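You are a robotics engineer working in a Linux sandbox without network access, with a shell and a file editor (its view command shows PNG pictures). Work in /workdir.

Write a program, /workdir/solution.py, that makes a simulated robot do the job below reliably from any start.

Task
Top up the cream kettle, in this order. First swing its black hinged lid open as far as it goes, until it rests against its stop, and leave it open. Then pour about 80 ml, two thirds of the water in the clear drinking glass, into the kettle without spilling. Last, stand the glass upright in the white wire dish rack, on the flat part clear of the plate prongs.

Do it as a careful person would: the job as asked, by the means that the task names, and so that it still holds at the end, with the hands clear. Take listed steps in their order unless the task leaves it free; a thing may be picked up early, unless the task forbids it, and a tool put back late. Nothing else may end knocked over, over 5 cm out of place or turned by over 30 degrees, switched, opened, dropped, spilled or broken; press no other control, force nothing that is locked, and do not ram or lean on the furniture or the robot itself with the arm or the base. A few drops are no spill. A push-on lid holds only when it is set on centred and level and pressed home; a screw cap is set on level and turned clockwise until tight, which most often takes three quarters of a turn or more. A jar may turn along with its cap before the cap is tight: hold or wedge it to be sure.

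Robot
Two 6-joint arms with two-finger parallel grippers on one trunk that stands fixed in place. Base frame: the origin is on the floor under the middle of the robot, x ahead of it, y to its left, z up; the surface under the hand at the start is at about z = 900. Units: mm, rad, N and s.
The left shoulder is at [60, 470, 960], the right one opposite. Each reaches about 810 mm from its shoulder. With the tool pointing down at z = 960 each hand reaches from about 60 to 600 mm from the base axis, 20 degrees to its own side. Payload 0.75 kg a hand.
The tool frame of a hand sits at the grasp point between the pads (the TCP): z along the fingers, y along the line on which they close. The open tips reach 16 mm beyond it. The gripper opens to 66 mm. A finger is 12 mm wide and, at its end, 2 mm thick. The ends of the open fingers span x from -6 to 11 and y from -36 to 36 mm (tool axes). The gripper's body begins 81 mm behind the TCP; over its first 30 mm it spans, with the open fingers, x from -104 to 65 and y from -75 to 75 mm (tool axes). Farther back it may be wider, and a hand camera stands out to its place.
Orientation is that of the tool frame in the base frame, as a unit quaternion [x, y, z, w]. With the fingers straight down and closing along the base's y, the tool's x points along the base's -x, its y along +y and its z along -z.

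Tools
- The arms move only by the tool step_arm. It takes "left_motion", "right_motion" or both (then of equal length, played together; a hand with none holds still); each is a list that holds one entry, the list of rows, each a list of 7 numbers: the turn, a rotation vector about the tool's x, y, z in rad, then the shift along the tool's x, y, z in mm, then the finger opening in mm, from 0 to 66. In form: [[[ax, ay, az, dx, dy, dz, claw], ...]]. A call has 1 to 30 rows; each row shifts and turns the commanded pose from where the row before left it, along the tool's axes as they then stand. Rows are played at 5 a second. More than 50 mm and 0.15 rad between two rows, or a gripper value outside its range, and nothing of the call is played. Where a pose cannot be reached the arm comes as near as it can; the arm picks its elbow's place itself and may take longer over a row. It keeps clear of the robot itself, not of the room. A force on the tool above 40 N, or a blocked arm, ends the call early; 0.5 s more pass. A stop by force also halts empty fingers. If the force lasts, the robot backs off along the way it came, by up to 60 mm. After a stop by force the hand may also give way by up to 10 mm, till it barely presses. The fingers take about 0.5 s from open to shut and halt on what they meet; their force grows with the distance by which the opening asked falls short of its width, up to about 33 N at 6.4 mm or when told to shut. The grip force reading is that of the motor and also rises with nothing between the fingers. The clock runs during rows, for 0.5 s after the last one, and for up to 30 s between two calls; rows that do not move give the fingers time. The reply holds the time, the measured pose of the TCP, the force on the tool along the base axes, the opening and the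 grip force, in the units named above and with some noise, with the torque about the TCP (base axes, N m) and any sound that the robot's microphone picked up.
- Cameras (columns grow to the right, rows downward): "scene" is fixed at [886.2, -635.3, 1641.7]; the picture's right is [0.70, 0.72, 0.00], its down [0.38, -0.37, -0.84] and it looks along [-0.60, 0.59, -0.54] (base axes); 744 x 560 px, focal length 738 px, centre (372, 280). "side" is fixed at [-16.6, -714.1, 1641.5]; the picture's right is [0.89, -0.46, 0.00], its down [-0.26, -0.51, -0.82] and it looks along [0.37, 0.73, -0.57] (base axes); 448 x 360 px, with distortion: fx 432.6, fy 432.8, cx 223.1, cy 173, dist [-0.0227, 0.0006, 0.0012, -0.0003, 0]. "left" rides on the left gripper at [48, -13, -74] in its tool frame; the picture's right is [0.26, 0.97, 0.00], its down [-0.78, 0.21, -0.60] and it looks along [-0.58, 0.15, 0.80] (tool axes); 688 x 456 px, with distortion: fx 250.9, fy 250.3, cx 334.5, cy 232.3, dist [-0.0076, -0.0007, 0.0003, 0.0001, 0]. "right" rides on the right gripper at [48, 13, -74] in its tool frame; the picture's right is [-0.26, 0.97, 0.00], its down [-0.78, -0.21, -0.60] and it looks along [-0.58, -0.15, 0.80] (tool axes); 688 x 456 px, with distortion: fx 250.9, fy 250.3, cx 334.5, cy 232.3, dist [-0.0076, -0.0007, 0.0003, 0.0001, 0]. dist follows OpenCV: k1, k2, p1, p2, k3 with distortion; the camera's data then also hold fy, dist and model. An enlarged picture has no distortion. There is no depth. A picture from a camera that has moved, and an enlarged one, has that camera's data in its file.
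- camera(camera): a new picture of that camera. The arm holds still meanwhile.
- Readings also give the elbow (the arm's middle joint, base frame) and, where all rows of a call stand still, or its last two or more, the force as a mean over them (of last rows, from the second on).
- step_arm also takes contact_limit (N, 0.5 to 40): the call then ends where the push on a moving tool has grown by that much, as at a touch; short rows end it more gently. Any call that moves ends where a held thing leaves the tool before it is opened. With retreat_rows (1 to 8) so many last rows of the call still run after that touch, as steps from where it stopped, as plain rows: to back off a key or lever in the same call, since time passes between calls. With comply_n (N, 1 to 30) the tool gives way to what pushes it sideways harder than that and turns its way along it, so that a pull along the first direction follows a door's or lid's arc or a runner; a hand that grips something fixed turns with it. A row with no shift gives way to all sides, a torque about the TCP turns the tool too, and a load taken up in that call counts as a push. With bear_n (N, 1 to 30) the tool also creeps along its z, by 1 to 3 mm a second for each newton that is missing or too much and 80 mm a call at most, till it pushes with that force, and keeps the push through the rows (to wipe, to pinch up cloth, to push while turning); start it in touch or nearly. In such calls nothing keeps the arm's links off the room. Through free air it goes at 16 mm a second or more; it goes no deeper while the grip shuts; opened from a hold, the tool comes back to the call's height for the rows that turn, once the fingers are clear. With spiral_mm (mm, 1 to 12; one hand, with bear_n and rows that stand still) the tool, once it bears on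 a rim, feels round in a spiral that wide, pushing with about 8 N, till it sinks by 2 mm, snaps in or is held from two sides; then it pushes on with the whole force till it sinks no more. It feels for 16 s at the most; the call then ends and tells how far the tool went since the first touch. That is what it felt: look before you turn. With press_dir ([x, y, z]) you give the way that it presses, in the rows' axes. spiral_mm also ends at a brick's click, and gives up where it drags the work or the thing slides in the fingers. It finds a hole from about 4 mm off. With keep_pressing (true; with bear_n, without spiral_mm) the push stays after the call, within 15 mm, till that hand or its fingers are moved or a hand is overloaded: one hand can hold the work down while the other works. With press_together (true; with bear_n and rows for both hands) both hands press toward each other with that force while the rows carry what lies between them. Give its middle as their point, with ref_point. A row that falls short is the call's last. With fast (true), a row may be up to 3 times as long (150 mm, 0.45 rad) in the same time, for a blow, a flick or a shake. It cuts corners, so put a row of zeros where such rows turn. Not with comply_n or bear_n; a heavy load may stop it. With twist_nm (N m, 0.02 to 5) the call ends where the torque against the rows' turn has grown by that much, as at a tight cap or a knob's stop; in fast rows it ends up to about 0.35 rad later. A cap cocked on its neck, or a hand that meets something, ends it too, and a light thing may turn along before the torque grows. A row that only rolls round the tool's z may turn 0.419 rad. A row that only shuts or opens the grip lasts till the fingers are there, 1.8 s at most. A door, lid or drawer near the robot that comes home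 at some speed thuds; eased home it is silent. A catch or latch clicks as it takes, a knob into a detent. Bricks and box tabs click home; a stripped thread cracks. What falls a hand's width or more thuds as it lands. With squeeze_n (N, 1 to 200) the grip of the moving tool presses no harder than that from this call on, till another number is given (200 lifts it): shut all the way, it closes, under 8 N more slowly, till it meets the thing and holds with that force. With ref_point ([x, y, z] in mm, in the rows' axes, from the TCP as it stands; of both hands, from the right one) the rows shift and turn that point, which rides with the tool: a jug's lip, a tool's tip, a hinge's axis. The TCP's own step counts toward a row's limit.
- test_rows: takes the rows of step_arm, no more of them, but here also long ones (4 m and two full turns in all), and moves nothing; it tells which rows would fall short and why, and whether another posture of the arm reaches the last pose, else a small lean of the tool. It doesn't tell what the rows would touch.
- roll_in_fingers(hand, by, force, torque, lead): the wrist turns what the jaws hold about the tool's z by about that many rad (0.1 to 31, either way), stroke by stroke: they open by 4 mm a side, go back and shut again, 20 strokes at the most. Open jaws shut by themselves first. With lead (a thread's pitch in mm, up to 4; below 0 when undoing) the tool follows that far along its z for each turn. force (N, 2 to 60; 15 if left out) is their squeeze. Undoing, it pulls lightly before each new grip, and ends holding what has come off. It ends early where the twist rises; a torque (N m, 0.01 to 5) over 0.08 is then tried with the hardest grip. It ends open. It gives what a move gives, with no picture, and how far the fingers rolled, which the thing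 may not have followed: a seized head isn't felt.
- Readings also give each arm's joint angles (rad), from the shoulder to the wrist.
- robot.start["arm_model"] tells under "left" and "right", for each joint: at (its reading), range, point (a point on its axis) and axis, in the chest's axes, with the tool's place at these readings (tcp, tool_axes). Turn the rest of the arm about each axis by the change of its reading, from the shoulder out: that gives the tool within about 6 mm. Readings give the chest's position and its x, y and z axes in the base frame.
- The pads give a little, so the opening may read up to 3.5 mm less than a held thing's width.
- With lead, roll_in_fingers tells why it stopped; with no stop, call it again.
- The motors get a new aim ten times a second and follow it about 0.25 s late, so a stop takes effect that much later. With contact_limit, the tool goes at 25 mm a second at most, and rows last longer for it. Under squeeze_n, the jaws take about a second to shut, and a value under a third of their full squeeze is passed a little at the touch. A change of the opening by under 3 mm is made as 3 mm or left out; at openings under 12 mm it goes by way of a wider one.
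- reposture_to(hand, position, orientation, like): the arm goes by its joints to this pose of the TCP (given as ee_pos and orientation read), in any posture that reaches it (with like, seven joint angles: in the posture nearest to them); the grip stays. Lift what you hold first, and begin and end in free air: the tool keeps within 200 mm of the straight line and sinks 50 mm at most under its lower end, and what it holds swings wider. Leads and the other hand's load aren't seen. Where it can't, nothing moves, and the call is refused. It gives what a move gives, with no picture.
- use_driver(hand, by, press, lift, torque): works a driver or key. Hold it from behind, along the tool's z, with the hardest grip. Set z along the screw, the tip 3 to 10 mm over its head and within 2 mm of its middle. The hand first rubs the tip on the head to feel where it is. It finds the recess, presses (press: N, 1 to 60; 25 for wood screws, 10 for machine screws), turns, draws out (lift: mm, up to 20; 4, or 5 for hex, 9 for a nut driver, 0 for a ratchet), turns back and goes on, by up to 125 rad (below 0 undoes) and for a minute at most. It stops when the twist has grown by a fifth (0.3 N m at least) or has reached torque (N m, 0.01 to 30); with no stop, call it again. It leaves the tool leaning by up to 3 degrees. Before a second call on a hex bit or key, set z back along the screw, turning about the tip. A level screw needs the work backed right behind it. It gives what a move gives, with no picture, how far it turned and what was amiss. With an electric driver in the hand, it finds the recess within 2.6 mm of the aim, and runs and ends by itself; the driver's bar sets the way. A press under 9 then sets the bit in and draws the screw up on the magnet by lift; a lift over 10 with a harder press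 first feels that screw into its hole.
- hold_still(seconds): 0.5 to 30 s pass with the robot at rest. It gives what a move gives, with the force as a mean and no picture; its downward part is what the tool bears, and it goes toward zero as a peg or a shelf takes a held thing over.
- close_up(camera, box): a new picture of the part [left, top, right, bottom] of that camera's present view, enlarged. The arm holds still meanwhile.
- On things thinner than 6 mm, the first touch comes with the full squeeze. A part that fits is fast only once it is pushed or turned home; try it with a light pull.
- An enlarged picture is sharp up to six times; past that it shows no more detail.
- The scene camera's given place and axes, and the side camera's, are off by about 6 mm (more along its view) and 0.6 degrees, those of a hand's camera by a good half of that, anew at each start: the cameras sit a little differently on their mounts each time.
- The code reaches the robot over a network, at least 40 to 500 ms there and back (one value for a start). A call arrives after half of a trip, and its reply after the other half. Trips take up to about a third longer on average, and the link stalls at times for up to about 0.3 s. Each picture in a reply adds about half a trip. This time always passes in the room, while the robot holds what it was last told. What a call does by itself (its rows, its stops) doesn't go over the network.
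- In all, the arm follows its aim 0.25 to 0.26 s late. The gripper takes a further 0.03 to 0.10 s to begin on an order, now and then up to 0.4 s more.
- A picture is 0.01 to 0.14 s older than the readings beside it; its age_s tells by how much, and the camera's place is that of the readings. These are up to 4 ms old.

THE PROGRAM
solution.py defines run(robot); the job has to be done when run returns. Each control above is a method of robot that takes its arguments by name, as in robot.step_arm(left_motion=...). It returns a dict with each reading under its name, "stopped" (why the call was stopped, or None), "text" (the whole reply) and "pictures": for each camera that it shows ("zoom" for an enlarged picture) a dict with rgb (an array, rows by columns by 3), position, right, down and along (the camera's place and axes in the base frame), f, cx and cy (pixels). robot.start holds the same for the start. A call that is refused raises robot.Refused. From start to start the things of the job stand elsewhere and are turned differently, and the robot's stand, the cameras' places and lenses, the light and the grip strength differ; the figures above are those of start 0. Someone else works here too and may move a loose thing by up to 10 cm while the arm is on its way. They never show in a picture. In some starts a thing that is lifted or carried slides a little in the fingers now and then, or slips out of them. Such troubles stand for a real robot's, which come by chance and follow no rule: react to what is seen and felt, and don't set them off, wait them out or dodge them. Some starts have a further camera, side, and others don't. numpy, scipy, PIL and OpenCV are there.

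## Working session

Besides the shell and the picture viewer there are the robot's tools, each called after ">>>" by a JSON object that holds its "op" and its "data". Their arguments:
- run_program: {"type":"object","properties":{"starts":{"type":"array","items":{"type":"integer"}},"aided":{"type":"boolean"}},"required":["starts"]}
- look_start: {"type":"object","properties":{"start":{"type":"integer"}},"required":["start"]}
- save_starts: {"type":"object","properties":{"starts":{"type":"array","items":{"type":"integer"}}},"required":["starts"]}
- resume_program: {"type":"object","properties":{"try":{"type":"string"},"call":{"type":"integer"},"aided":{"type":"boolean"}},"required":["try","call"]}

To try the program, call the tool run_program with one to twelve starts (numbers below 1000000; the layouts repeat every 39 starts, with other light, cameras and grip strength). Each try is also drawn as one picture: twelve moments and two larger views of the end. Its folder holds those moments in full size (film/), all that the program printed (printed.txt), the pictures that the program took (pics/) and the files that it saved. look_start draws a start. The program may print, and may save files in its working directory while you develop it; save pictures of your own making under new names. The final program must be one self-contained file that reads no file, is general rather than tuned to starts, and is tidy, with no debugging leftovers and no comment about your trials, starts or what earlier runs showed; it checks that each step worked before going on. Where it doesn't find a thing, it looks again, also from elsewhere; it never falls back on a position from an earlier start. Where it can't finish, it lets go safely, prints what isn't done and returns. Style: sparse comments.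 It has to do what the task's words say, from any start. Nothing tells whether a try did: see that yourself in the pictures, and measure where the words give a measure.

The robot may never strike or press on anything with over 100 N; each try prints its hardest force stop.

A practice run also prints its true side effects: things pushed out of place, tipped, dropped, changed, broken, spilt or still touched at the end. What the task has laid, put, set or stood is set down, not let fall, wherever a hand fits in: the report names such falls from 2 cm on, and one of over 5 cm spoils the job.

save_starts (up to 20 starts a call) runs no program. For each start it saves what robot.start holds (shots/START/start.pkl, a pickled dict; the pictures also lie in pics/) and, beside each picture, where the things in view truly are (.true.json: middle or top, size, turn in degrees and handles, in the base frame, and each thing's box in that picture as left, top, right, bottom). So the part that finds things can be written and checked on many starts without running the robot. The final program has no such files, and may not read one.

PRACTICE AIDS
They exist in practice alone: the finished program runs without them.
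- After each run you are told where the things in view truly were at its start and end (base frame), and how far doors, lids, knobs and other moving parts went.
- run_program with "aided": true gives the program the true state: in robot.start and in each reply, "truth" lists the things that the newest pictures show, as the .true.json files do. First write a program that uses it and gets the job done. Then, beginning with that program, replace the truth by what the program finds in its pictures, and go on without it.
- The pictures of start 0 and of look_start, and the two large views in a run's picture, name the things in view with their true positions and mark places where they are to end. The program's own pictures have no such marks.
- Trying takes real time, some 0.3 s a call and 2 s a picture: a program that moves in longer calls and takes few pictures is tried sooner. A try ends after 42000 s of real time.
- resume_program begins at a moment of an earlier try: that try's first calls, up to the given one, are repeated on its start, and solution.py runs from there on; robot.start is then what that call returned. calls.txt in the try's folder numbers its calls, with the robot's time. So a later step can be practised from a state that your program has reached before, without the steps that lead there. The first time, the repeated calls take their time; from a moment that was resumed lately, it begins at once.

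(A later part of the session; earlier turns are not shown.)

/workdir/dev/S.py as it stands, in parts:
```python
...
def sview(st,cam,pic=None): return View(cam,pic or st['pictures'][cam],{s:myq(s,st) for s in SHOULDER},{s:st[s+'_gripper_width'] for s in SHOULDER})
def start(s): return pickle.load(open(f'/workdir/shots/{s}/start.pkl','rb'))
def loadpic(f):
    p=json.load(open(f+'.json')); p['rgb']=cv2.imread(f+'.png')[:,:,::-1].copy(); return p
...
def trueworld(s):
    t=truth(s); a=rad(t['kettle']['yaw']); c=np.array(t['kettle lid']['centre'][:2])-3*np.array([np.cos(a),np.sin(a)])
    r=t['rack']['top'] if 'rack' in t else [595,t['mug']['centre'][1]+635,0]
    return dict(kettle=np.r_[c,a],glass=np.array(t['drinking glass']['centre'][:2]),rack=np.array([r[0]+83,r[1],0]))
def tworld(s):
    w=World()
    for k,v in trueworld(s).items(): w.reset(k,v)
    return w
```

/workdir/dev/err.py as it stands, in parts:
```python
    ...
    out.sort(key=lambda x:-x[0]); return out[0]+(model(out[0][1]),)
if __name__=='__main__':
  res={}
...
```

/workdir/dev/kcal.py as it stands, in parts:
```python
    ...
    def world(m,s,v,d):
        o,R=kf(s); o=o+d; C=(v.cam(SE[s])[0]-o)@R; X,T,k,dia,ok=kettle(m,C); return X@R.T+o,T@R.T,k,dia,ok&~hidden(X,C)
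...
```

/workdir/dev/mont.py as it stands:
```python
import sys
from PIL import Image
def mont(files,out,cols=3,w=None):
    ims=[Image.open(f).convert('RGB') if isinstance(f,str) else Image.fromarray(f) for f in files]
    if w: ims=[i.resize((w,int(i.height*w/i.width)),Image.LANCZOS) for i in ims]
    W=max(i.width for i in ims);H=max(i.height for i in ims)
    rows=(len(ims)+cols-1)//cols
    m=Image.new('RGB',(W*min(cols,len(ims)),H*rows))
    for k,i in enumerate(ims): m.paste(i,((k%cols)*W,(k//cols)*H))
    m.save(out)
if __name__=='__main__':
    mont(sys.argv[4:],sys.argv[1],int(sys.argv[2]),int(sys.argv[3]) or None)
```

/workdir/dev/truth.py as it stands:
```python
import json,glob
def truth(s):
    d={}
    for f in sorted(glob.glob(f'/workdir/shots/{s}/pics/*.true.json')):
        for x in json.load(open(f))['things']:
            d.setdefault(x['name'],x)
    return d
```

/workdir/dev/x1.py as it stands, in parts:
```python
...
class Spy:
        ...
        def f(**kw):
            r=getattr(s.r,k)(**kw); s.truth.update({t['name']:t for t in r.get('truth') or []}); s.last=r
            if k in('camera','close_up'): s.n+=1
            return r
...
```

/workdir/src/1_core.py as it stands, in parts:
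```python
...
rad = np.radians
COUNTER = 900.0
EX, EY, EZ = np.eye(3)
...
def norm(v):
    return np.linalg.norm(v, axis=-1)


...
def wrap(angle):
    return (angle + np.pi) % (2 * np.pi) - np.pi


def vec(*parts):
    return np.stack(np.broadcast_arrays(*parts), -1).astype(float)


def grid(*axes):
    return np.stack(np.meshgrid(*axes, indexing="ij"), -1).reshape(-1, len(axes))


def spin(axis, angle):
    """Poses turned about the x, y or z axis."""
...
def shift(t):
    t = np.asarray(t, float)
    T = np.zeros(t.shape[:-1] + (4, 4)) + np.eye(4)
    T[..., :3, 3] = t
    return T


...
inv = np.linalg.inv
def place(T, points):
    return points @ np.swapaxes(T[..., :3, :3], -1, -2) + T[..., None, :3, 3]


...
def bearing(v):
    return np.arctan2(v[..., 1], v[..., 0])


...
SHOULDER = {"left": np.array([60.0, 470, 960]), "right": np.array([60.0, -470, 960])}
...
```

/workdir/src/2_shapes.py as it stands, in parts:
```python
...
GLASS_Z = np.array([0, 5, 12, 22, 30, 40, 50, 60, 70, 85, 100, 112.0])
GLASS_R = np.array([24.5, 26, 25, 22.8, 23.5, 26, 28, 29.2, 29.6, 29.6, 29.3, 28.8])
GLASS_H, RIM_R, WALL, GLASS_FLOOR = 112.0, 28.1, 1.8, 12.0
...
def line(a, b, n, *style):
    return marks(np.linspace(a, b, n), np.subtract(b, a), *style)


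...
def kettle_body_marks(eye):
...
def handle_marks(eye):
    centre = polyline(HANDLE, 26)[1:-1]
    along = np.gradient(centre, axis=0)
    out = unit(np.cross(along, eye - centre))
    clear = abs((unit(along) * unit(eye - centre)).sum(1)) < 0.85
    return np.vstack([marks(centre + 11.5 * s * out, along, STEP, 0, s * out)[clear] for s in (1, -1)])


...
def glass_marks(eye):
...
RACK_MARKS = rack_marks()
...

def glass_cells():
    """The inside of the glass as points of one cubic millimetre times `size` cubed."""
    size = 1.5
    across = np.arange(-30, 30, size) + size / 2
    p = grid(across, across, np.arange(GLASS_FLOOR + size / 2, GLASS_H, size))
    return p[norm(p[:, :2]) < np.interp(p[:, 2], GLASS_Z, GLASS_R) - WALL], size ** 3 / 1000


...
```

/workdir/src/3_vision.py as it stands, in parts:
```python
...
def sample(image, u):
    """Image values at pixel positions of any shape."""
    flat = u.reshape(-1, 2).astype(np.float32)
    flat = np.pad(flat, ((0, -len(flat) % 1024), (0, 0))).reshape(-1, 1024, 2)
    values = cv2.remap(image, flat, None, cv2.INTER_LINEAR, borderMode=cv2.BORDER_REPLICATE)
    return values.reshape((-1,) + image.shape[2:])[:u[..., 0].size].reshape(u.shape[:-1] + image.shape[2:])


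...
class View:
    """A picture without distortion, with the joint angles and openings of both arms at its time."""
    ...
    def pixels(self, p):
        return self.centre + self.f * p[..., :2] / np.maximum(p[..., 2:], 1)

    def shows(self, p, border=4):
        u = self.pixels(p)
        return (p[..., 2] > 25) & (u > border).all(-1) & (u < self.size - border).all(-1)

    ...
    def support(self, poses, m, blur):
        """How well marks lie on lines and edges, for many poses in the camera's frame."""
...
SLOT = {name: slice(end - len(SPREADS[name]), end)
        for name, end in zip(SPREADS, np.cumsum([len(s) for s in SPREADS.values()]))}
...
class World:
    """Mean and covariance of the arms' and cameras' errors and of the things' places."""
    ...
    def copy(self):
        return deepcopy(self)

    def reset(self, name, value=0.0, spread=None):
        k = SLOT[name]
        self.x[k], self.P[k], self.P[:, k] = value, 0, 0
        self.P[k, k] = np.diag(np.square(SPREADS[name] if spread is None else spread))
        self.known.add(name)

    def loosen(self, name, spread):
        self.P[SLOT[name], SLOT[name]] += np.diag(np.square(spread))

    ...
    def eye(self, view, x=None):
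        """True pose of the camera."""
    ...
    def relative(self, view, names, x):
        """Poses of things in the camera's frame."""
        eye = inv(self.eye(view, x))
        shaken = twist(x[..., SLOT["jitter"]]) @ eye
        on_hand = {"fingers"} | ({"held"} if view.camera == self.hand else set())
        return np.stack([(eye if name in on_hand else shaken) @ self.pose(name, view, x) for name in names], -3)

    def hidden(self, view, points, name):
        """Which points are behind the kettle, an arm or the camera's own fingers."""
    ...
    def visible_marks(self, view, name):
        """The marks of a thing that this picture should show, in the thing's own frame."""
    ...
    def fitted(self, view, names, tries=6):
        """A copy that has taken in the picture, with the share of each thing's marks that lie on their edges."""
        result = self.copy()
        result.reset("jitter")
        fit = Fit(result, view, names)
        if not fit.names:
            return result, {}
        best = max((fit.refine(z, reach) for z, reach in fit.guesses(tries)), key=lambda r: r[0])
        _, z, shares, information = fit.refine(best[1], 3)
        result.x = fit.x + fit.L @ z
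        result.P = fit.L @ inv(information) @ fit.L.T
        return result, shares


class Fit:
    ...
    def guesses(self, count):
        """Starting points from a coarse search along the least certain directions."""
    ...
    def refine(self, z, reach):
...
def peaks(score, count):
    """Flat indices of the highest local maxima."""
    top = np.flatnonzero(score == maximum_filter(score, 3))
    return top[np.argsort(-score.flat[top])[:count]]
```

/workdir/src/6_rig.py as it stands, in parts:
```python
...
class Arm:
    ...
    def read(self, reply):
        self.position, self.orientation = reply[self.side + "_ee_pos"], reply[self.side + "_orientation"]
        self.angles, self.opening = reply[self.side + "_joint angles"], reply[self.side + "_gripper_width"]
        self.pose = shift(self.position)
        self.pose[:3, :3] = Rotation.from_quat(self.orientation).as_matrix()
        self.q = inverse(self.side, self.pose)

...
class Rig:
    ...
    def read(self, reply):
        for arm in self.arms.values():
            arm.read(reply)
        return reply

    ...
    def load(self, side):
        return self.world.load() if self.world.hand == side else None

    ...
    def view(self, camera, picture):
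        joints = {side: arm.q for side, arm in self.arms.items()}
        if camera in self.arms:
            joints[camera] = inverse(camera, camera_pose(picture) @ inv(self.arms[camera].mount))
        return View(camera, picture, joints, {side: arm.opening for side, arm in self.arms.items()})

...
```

View /workdir/dev/v.png

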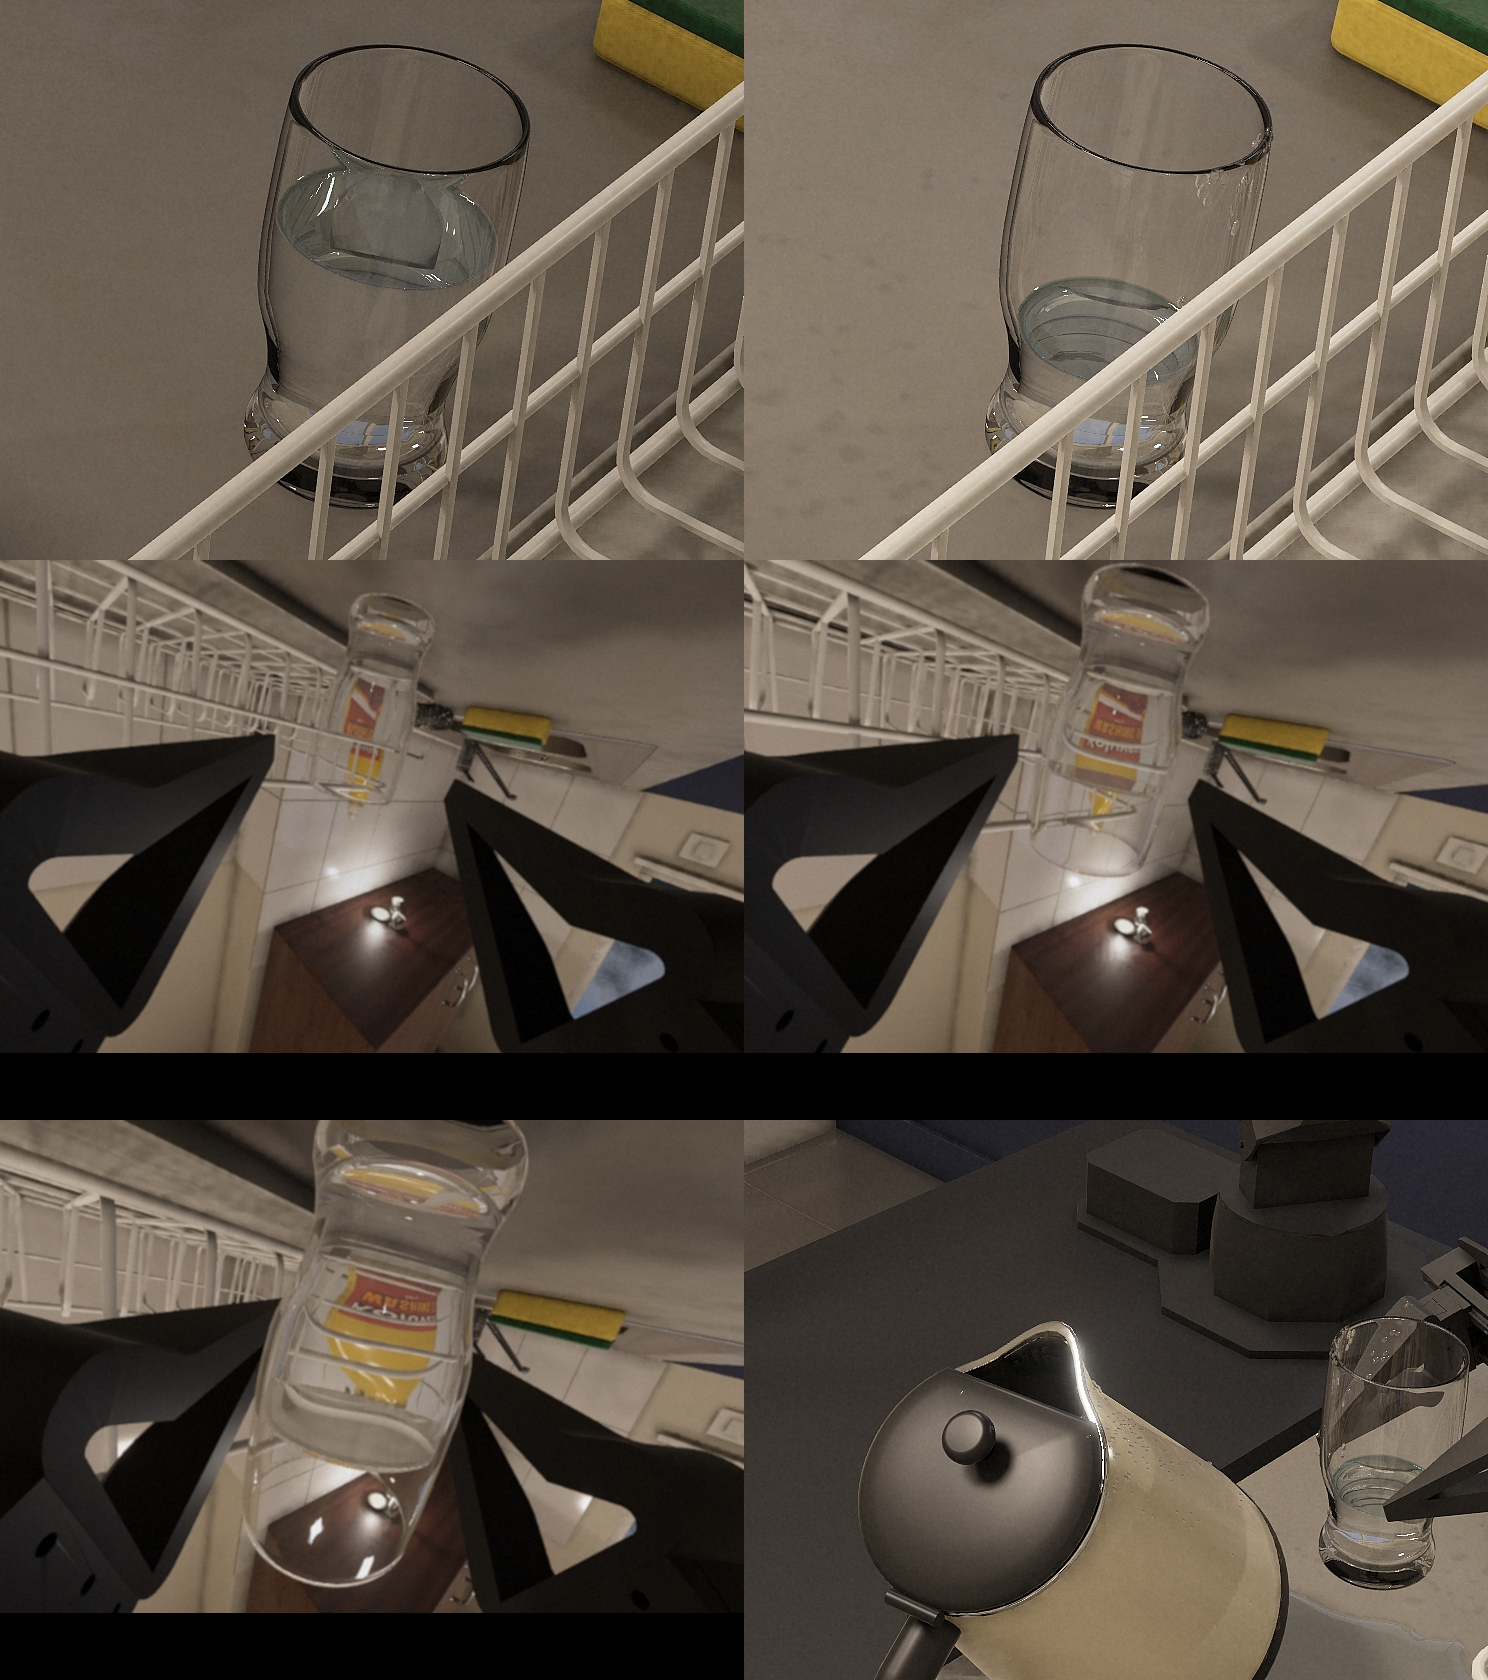

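```bash
cd /workdir && python - <<'EOF'
import sys; sys.path.insert(0,'dev')
from S import *
ims=[]
for run in ('006_start0','007_start7','007_start21','010_start0'):
    LOG,V=pickle.load(open(f'runs/{run}/log.pkl','rb'))
    fs=[f[:-4] for f in sorted(glob.glob(f'runs/{run}/pics/*.png')) if '/000_' not in f]
    for n,tag,cam,j,o,wd,tr in V:
        if tag=='survey' and cam=='left':
            v=View(cam,loadpic(fs[n-1]),j,o); w=World(); w.__dict__.update(wd)
            p=w.relative(v,['glass'],w.x)[0]; u=v.pixels(place(p,np.array([[0,0,56.]])))[0].astype(int)
            im=cv2.copyMakeBorder(v.rgb,100,100,100,100,0)[u[1]+40:u[1]+160,u[0]+40:u[0]+160]
            ims.append(cv2.resize(im,None,fx=3,fy=3,interpolation=cv2.INTER_CUBIC))
mont(ims,'dev/v.png',4)
EOF
```

```text
(no output)
```

View /workdir/dev/v.png

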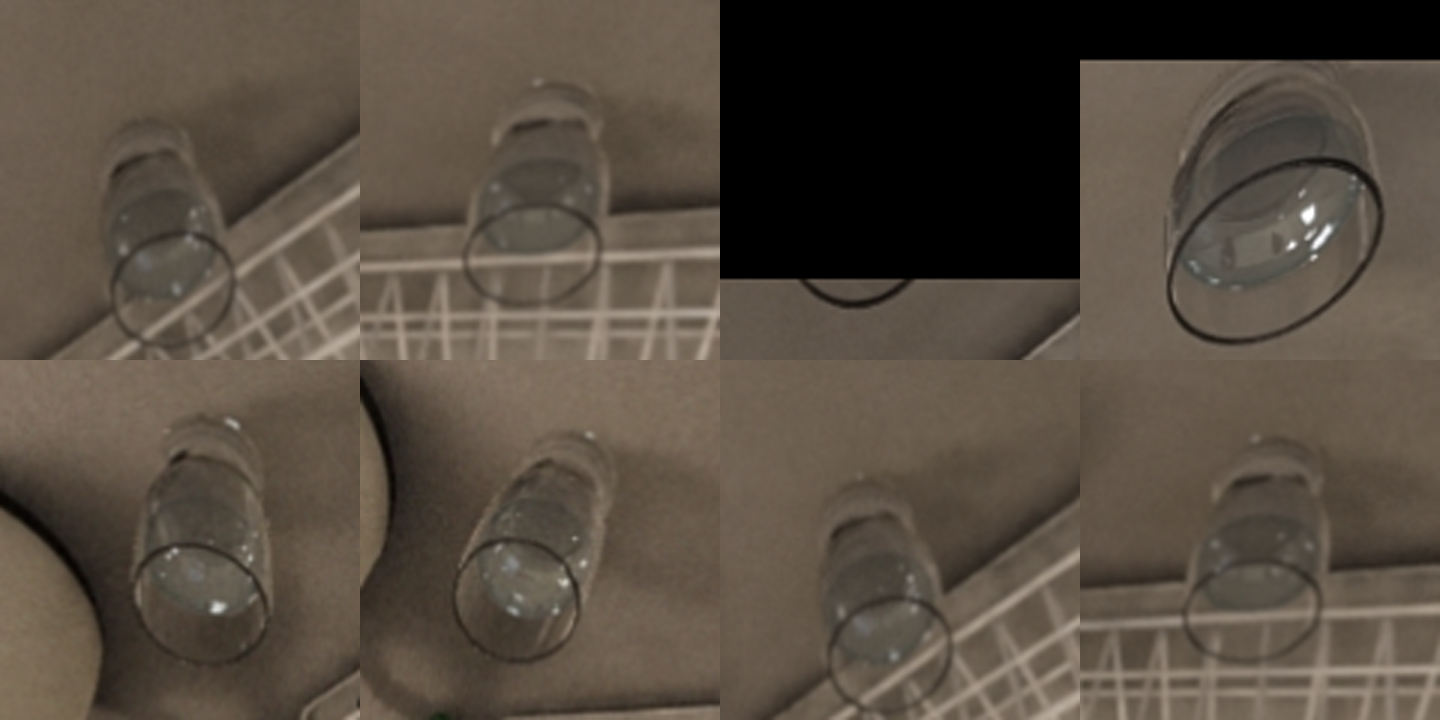

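```bash
cd /workdir && cat > dev/lev.py <<'EOF'
from S import *
def views(run):
    LOG,V=pickle.load(open(f'/workdir/runs/{run}/log.pkl','rb'))
    fs=[f[:-4] for f in sorted(glob.glob(f'/workdir/runs/{run}/pics/*.png')) if '/000_' not in f]
    for n,tag,cam,j,o,wd,tr in V:
        w=World(); w.__dict__.update(wd); yield n,tag,View(cam,loadpic(fs[n-1]),j,o),w,tr
if __name__=='__main__':
  ims=[]
  for n,tag,v,w,tr in views('006_start0'):
    if tag=='level':
        w.loosen('glass',[2,2]); w,sh=w.fitted(v,['glass']); print(sh,w['glass'],tr['drinking glass']['centre'])
        T=w.relative(v,['glass'],w.x)[0]; eye=inv(T)[:3,3]; a=bearing(eye)
        # unwrap: silhouette plane through the axis
        r,z=np.meshgrid(np.arange(-40,40,.125),np.arange(135,-20,-.125))
        P=vec(-r*np.sin(a),r*np.cos(a),z); im=sample(v.rgb,v.pixels(place(T,P))).copy()
        im=(255*(im/255)**.7).astype(np.uint8)
        for zz in range(0,120,10):
            y=int((135-zz)*8); cv2.line(im,(0,y),(30,y),(255,0,0)); cv2.putText(im,str(zz),(32,y+4),0,.4,(255,0,0))
        for zz in np.arange(0,112,2):
            for s in (1,-1): cv2.circle(im,(int((40+s*np.interp(zz,GLASS_Z,GLASS_R))*8),int((135-zz)*8)),1,(255,0,0),-1)
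        ims.append(im); print(np.degrees(np.arctan2(eye[2]-56,norm(eye[:2]))))
  mont(ims,'/workdir/dev/v.png',2)
EOF
python dev/lev.py; ls runs/004_start3/pics | head -40
```

```text
{'glass': np.float64(0.6733218848594296)} [456.6  256.83] [456.0, 257.0, 956.0]
34.813657924968496
{'glass': np.float64(0.6562975255982013)} [457.48 255.35] [458.0, 256.0, 956.0]
34.86519987358345
000_left.json
000_left.png
000_right.json
000_right.png
000_scene.json
000_scene.png
000_side.json
000_side.png
001_zoom.json
001_zoom.png
002_zoom.json
002_zoom.png
003_zoom.json
003_zoom.png
004_zoom.json
004_zoom.png
007_right.json
007_right.png
010_right.json
010_right.png
012_right.json
012_right.png
014_right.json
014_right.png
017_right.json
017_right.png
019_right.json
019_right.png
021_right.json
021_right.png
024_right.json
024_right.png
029_left.json
029_left.png
031_left.json
031_left.png
033_left.json
033_left.png
036_left.json
036_left.png
```

View /workdir/dev/v.png

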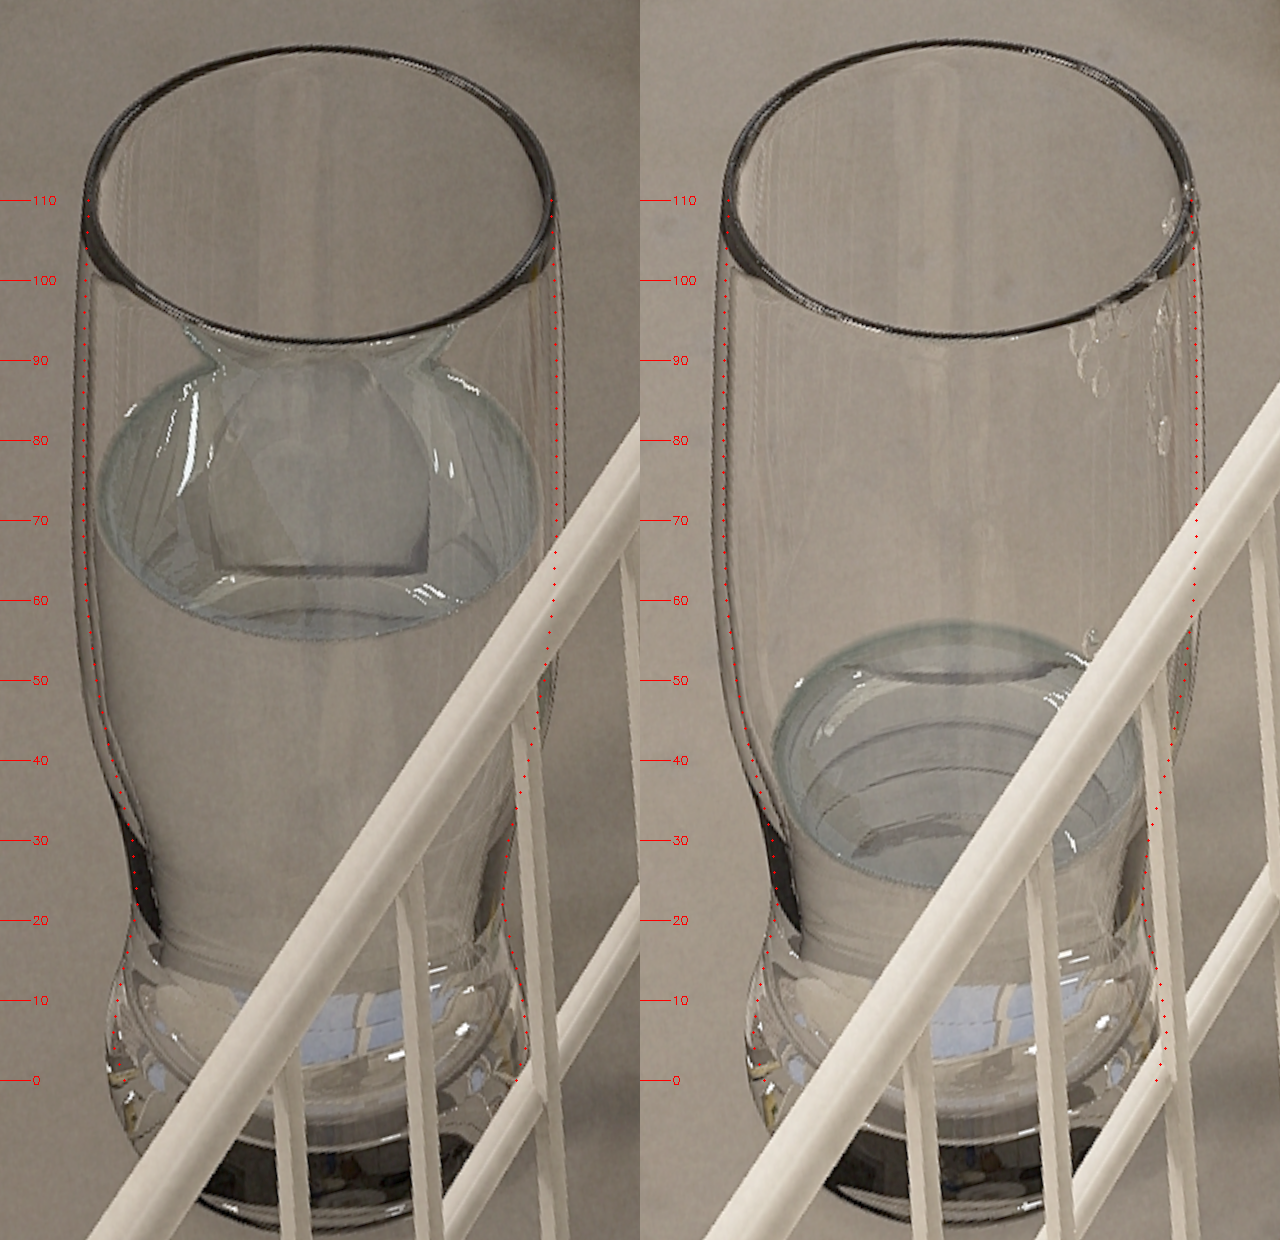

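```bash
cd /workdir
python - <<'EOF'
import sys; sys.path.insert(0,'dev')
from S import *
ims=[]
for s in (4,8,10,13,16,17,22,26,28,30,33,37):
    st=start(s); v=sview(st,'scene'); w=tworld(s)
    p=w.relative(v,['kettle'],w.x)[0]; u=v.pixels(place(p,np.array([[0,0,120.]])))[0].astype(int)
    im=cv2.copyMakeBorder(v.rgb,120,120,120,120,0)[u[1]+10:u[1]+230,u[0]+10:u[0]+230]
    ims.append(cv2.resize(im,(370,370),interpolation=cv2.INTER_CUBIC))
from lev import views
for run in ('007_start7','010_start21'):
    for n,tag,v,w,tr in views(run):
        if tag=='survey':
            p=w.relative(v,['kettle'],w.x)[0]; u=v.pixels(place(p,np.array([[0,0,150.]])))[0].astype(int)
            im=cv2.copyMakeBorder(v.rgb,320,320,320,320,0)[u[1]+200:u[1]+440,u[0]+200:u[0]+440]
            ims.append(cv2.resize(im,(370,370),interpolation=cv2.INTER_CUBIC))
mont(ims,'dev/v.png',4)
EOF
```

```text
(no output)
```

View /workdir/dev/v.png

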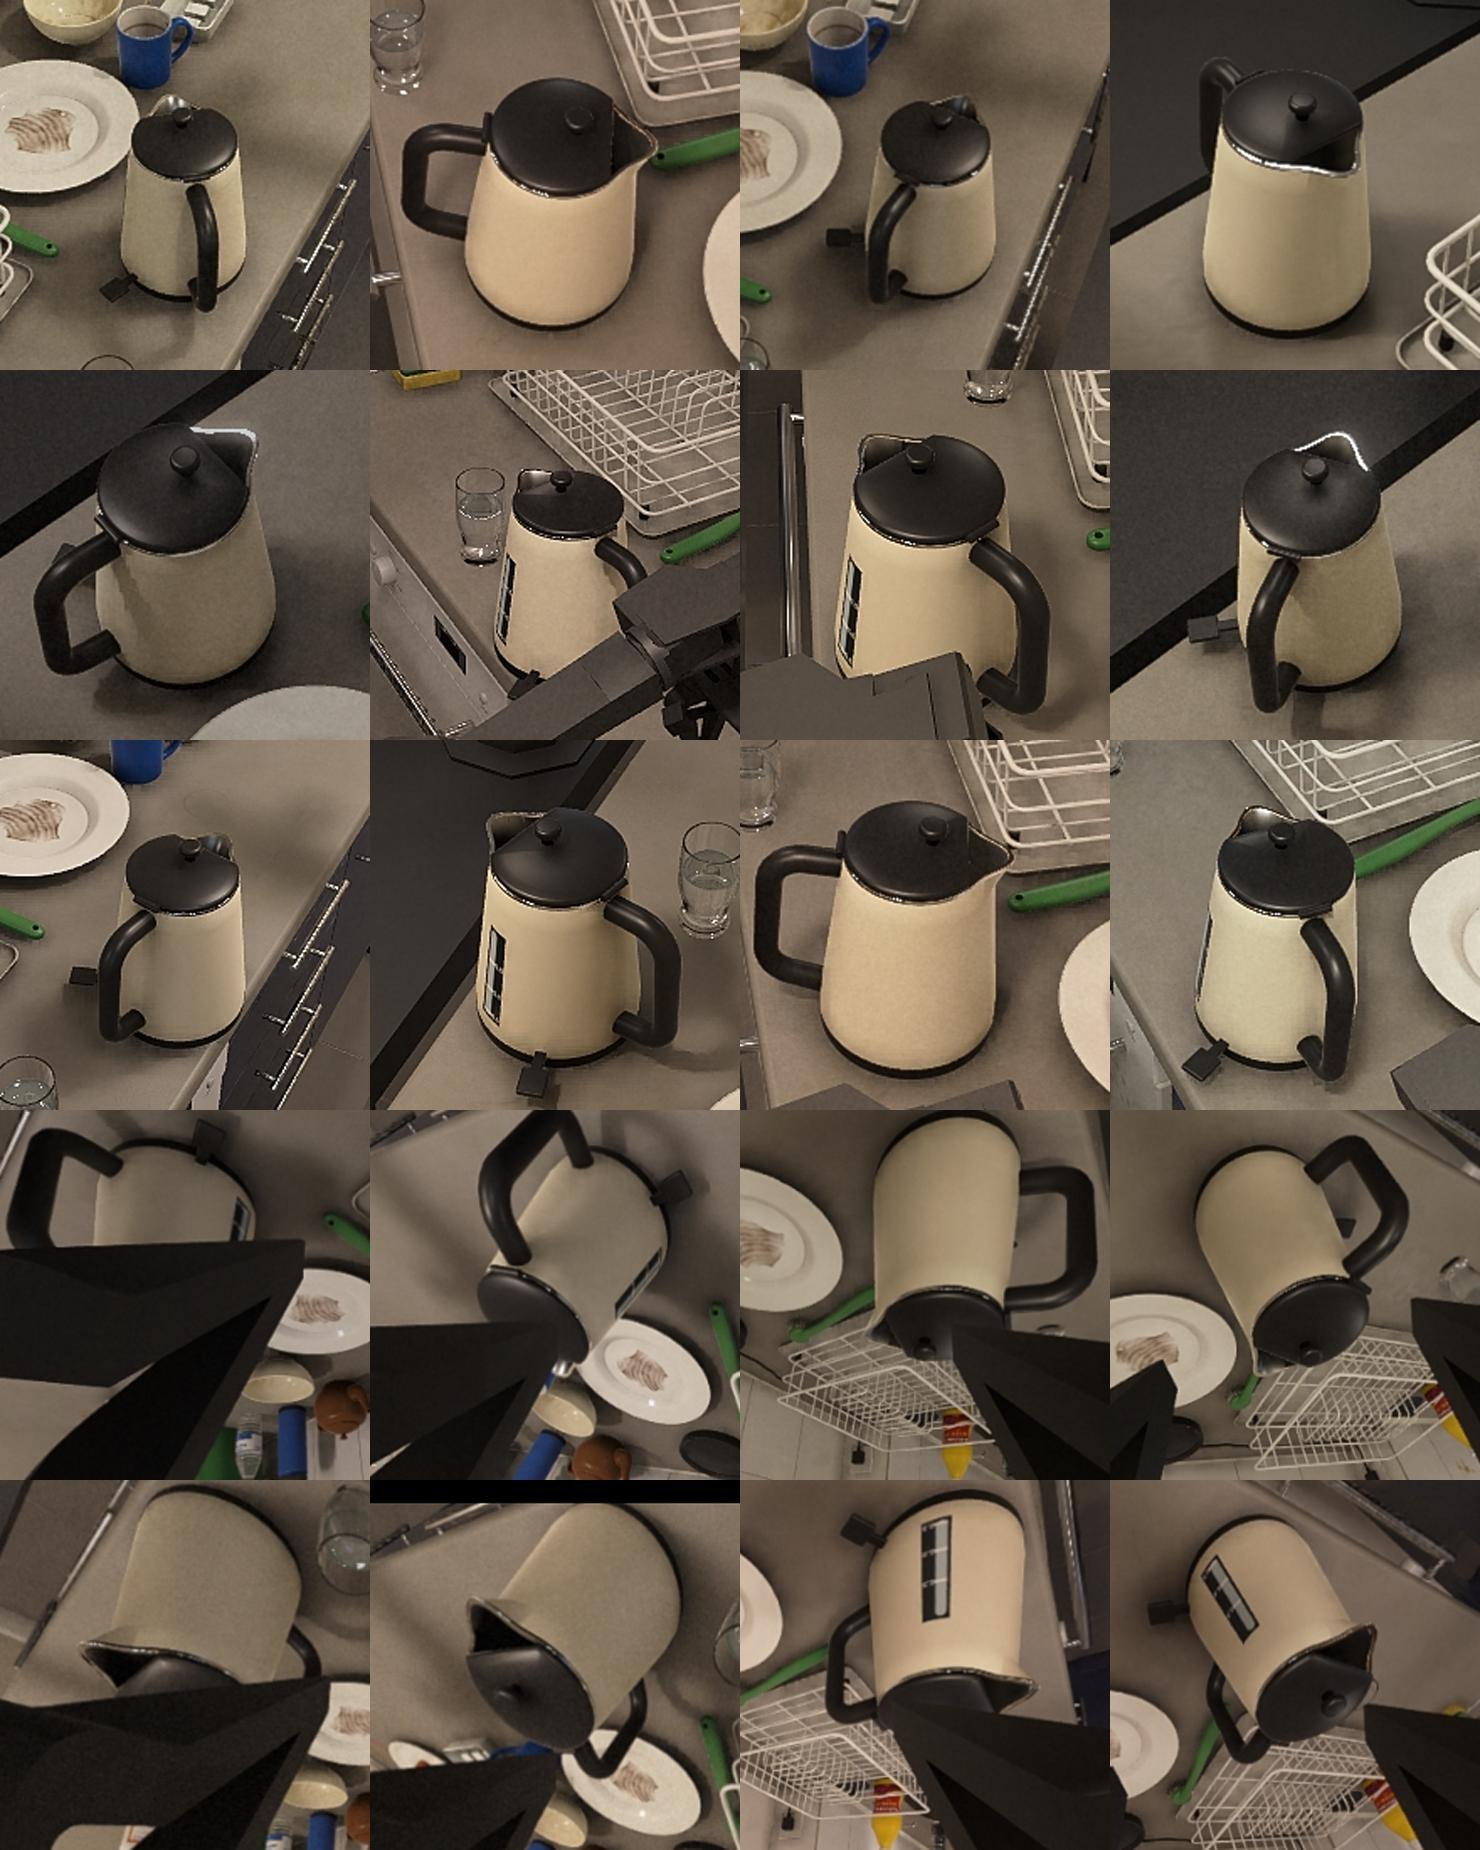

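```bash
cd /workdir && cat > src/4_find.py <<'EOF'
# ---------------------------------------------------------------- finding things

ENOUGH = {"kettle": 0.33, "lid": 0.45, "glass": 0.3, "held": 0.25, "rack": 0.3, "fingers": 0.45}


def likely_spots(world, view, name, turn=0.0, count=5):
    """The places on the counter where the picture looks most like the thing."""
    camera = world.eye(view)
    eye, by_hand = camera[:3, 3], view.camera in SHOULDER
    step = {"kettle": 7, "rack": 5, "glass": 3}[name]
    xs, ys = np.arange(200, 900, step), np.arange(-600, 700, step)
    spots = vec(*grid(xs, ys).T, COUNTER)
    p = place(inv(camera), spots + 100 * EZ)
    seen = view.shows(p, -60 if name == "rack" else 8) & (norm(p) < (800 if by_hand else 1800))
    if not seen.any():
        return []
    typical = np.array([350 if by_hand else 900, 0, eye[2] - COUNTER])
    if name == "rack":
        m = RACK_MARKS[::3]
    else:
        m = kettle_body_marks(typical)[::2] if name == "kettle" else glass_marks(typical)[:100:3]
        turn = bearing(eye - spots[seen])
    score = np.full(len(spots), -1.0)
    blur = round(max(1, 0.45 * step * view.f / np.median(p[seen, 2])), 1)
    score[seen] = view.support(inv(camera) @ shift(spots[seen]) @ spin(2, turn), m, blur)
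    return [spots[i] for i in peaks(score.reshape(len(xs), len(ys)), count) if seen[i]]


def handle_turn(world, view, spot):
    """The turn of a kettle at this spot that suits the picture best."""
    trial, scores = world.copy(), []
    turns = rad(np.arange(0, 360, 4))
    trial.reset("kettle", [*spot[:2], 0])
    body = world.eye(view)
    for turn in turns:
        T = shift(spot) @ spin(2, turn)
        m = handle_marks((inv(T) @ body)[:3, 3])
        trial.x[SLOT["kettle"]][2] = turn
        m = m[~trial.hidden(view, place(T, m[:, :3]), "kettle")]
        scores.append(len(m) * view.support((inv(body) @ T)[None], m, 2.0)[0] if len(m) else 0)
    return turns[np.argmax(scores)]


def located(world, view, name, turn=0.0):
    """Copies of the world with the thing where this picture may show it, the likeliest first."""
    found = []
    for spot in likely_spots(world, view, name, turn, 5 if name == "glass" else 3):
        trial = world.copy()
        if name == "glass":
            trial.floor = COUNTER
            trial.reset(name, spot[:2], [40, 40])
        else:
            trial.reset(name, [*spot[:2], turn if name == "rack" else handle_turn(world, view, spot)], [40, 40, 0.1])
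        trial, shares = trial.fitted(view, [name], 0)
        if shares.get(name, 0) > ENOUGH[name] * 0:
            found.append((shares[name], trial))
    return sorted(found, key=lambda pair: -pair[0])


def lid_angle(world, view):
    """The angle of the lid that suits the picture best."""
    trial, scores = world.copy(), []
    angles = rad(np.arange(0, 91, 2))
    for angle in angles:
        trial.x[SLOT["lid"]] = angle
        m = trial.visible_marks(view, "lid")
        scores.append(view.support(trial.relative(view, ["lid"], trial.x), m, 2.5)[0] if len(m) > 11 else 0)
    return angles[np.argmax(scores)]


def water_level(world, view):
    """Height of the water in the standing glass, and how clearly its bluish surface shows there."""
    T = world.relative(view, ["glass"], world.x)[0]
    scale = view.f / T[2, 3]
    rgb = np.log(cv2.GaussianBlur(view.rgb.astype(np.float32), (0, 0), max(0.7, 0.4 * scale)) + 8)
    blue = (rgb[..., 1] + rgb[..., 2]) / 2 - rgb[..., 0]
    levels, around = np.arange(GLASS_FLOOR + 3, GLASS_H - 8, 0.25)[:, None], rad(np.arange(0, 360, 4))
    inside, beyond = (sample(blue, view.pixels(place(T, vec(r * np.cos(around), r * np.sin(around), levels))))
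                      for r in (bore(levels) - 1.8, bore(levels) + 1.8))
    score = np.tanh((inside - beyond) / 0.06).mean(1)
    return levels[score.argmax(), 0], score.max()


EOF
python - <<'EOF'
p='/workdir/src/3_vision.py'; s=open(p).read()
s=s.replace("best = max((fit.refine(z, reach) for z, reach in fit.guesses(tries)), key=lambda r: r[0])","guesses = fit.guesses(tries) if tries else [(np.zeros(len(self.x)), 7)]\n        best = max((fit.refine(z, reach) for z, reach in guesses), key=lambda r: r[0])")
open(p,'w').write(s)
p='/workdir/src/2_shapes.py'; s=open(p).read()
s=s.replace('''def glass_cells():''','''def bore(z):
    return np.interp(z, GLASS_Z, GLASS_R) - WALL


def glass_cells():''').replace("< np.interp(p[:, 2], GLASS_Z, GLASS_R) - WALL]","< bore(p[:, 2])]")
open(p,'w').write(s)
EOF
cat > dev/tf.py <<'EOF'
from S import *
for s in range(int(sys.argv[1]),int(sys.argv[2])):
    st=start(s); v=sview(st,'scene'); w=World(); T=trueworld(s); out=[]; t0=time.time()
    for name in ('rack','kettle','glass'):
        f=located(w,v,name)
        if not f: out.append(name+' none'); continue
        e=f[0][1][name]-T[name]
        if len(e)>2: e[2]=np.degrees(wrap(e[2]))
        out.append(f"{name} {' '.join(f'{a:.2f}' for a,_ in f[:3])} e {e.round()}")
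        if name!='glass': w=f[0][1]
    print(s,' | '.join(out),round(time.time()-t0),flush=True)
EOF
cd dev; export OMP_NUM_THREADS=1; (python tf.py 0 20 > a.txt & python tf.py 20 39 > b.txt; wait); cat a.txt b.txt
```

```text
0 rack 0.84 0.52 0.50 e [-11.  -7.   0.] | kettle 0.63 0.32 0.28 e [-10.  -8.  -0.] | glass 0.61 0.30 0.29 e [-11.  -7.] 3
1 rack 0.85 0.62 0.44 e [5. 3. 1.] | kettle 0.80 0.25 0.25 e [9. 1. 1.] | glass 0.44 0.39 0.38 e [369. 153.] 3
2 rack 0.86 0.67 0.61 e [11. 11.  0.] | kettle 0.72 0.72 0.36 e [13. 13. -1.] | glass 0.57 0.31 0.31 e [13. 11.] 3
3 rack 0.53 0.38 0.33 e [4. 7. 0.] | kettle 0.68 0.28 0.20 e [10.  4.  1.] | glass 0.74 0.28 0.27 e [6. 5.] 4
4 rack 0.79 0.58 0.46 e [ 2. -2.  0.] | kettle 0.69 0.69 0.28 e [ 4. -5. -0.] | glass 0.65 0.35 0.34 e [ 2. -3.] 3
5 rack 0.65 0.47 0.45 e [-8.  4.  0.] | kettle 0.66 0.30 0.28 e [-5.  3. -1.] | glass 0.65 0.31 0.25 e [-6.  1.] 3
6 rack 0.82 0.63 0.56 e [-11.  -2.   0.] | kettle 0.66 0.29 0.17 e [  -7.   -4. -124.] | glass 0.35 0.33 0.27 e [246. 139.] 2
7 rack 0.80 0.61 0.55 e [-8. -2.  1.] | kettle 0.72 0.31 0.27 e [-3. -3.  1.] | glass 0.65 0.31 0.29 e [-7. -4.] 3
8 rack 0.83 0.62 0.45 e [-7. -2.  0.] | kettle 0.72 0.32 0.31 e [-4. -2. -0.] | glass 0.68 0.40 0.35 e [-6. -4.] 3
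9 rack 0.83 0.60 0.54 e [1. 5. 0.] | kettle 0.81 0.34 0.26 e [4. 3. 0.] | glass 0.75 0.32 0.24 e [2. 4.] 3
10 rack 0.78 0.62 0.61 e [ 0. -1.  0.] | kettle 0.64 0.28 0.25 e [ 2. -2.  0.] | glass 0.28 0.25 0.21 e [374.   8.] 4
11 rack 0.83 0.63 0.62 e [-15.  11.   1.] | kettle 0.74 0.37 0.37 e [-10.   8.  -0.] | glass 0.42 0.40 0.35 e [468. 129.] 4
12 rack 0.86 0.54 0.47 e [ 1.  3. -0.] | kettle 0.61 0.28 0.19 e [-0.  4. -1.] | glass 0.70 0.29 0.28 e [1. 3.] 3
13 rack 0.79 0.57 0.48 e [-3. -0. -0.] | kettle 0.80 0.31 0.24 e [-2. -0. -1.] | glass 0.70 0.29 0.28 e [-2. -0.] 3
14 rack 0.84 0.66 0.64 e [-3.  1. -0.] | kettle 0.83 0.32 0.25 e [-1.  2. -0.] | glass 0.67 0.36 0.33 e [-3.  0.] 3
15 rack 0.73 0.73 0.50 e [-2.  4. -0.] | kettle 0.66 0.32 0.15 e [-3.  6. -1.] | glass 0.64 0.42 0.35 e [-1.  4.] 3
16 rack 0.80 0.61 0.57 e [-11.   2.   0.] | kettle 0.68 0.28 0.23 e [-10.   3.   1.] | glass 0.74 0.40 0.27 e [-9.  1.] 3
17 rack 0.69 0.61 0.53 e [ 13. -32.  -0.] | kettle 0.78 0.70 0.31 e [12.  2. -1.] | glass 0.70 0.37 0.25 e [14.  1.] 3
18 rack 0.53 0.46 0.30 e [  4. -87.  -0.] | kettle 0.64 0.38 0.28 e [   6.    5. -171.] | glass 0.36 0.35 0.33 e [394. -34.] 3
19 rack 0.89 0.69 0.66 e [1. 7. 0.] | kettle 0.90 0.31 0.26 e [ 2.  7. -0.] | glass 0.51 0.42 0.35 e [1. 6.] 3
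20 rack 0.78 0.60 0.57 e [-3. -0.  0.] | kettle 0.72 0.30 0.20 e [-2.  1. -1.] | glass 0.63 0.30 0.30 e [-2. -1.] 3
21 rack 0.87 0.51 0.45 e [ -2. -11.  -0.] | kettle 0.80 0.23 0.22 e [-5. -8. -1.] | glass 0.48 0.47 0.44 e [459.  78.] 4
22 rack 0.76 0.57 0.52 e [-3.  6.  0.] | kettle 0.73 0.36 0.29 e [ 1.  6. -1.] | glass 0.35 0.33 0.32 e [361.  88.] 3
23 rack 0.79 0.55 0.49 e [-10.  -5.   1.] | kettle 0.57 0.34 0.27 e [ -4.  -8. 153.] | glass 0.66 0.31 0.27 e [-10.  -8.] 3
24 rack 0.81 0.59 0.59 e [-0. -4. -0.] | kettle 0.68 0.38 0.25 e [-1. -2.  1.] | glass 0.79 0.29 0.25 e [-1. -2.] 3
25 rack 0.69 0.53 0.45 e [ 5. -0. -0.] | kettle 0.70 0.28 0.26 e [4. 1. 0.] | glass 0.64 0.34 0.33 e [ 6. -1.] 3
26 rack 0.75 0.52 0.51 e [ 6.  6. -1.] | kettle 0.60 0.28 0.18 e [ 2. 10. -1.] | glass 0.68 0.23 0.23 e [6. 8.] 3
27 rack 0.76 0.57 0.51 e [11. -2. -1.] | kettle 0.72 0.36 0.25 e [ 9.  1. -1.] | glass 0.83 0.37 0.31 e [11. -2.] 3
28 rack 0.84 0.61 0.60 e [7. 2. 0.] | kettle 0.65 0.28 0.20 e [10. -2. -0.] | glass 0.65 0.33 0.26 e [6. 0.] 3
29 rack 0.88 0.59 0.59 e [-2. -3. -0.] | kettle 0.59 0.25 0.16 e [-6.  2. -1.] | glass 0.53 0.36 0.27 e [-2.  1.] 3
30 rack 0.75 0.55 0.35 e [-2.  5.  0.] | kettle 0.67 0.26 0.19 e [1. 2. 1.] | glass 0.76 0.39 0.37 e [0. 1.] 3
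31 rack 0.85 0.66 0.59 e [-6. -2.  0.] | kettle 0.73 0.34 0.33 e [-3. -2. -0.] | glass 0.52 0.42 0.34 e [-6. -3.] 3
32 rack 0.85 0.61 0.36 e [-3. -5. -0.] | kettle 0.64 0.34 0.24 e [-6. -1. 81.] | glass 0.57 0.49 0.43 e [-4. -0.] 3
33 rack 0.78 0.59 0.53 e [-13.  10.   0.] | kettle 0.76 0.31 0.23 e [-9. 10.  0.] | glass 0.58 0.32 0.31 e [-11.   9.] 3
34 rack 0.79 0.60 0.47 e [ 9. -1. -0.] | kettle 0.79 0.31 0.26 e [ 9.  3. -1.] | glass 0.61 0.26 0.26 e [10.  3.] 3
35 rack 0.87 0.87 0.48 e [6. 2. 1.] | kettle 0.65 0.43 0.26 e [10. -1.  1.] | glass 0.49 0.45 0.44 e [491. 140.] 3
36 rack 0.66 0.51 0.49 e [-12.   2.   1.] | kettle 0.69 0.28 0.20 e [-7. -2.  1.] | glass 0.75 0.35 0.33 e [-11.  -0.] 3
37 rack 0.86 0.66 0.64 e [-7.  8.  0.] | kettle 0.63 0.63 0.29 e [-3.  7. -0.] | glass 0.39 0.36 0.34 e [456.  50.] 3
38 rack 0.73 0.50 0.45 e [-0.  2. -0.] | kettle 0.72 0.30 0.28 e [-1.  4.  0.] | glass 0.75 0.32 0.30 e [-0.  5.] 3
```

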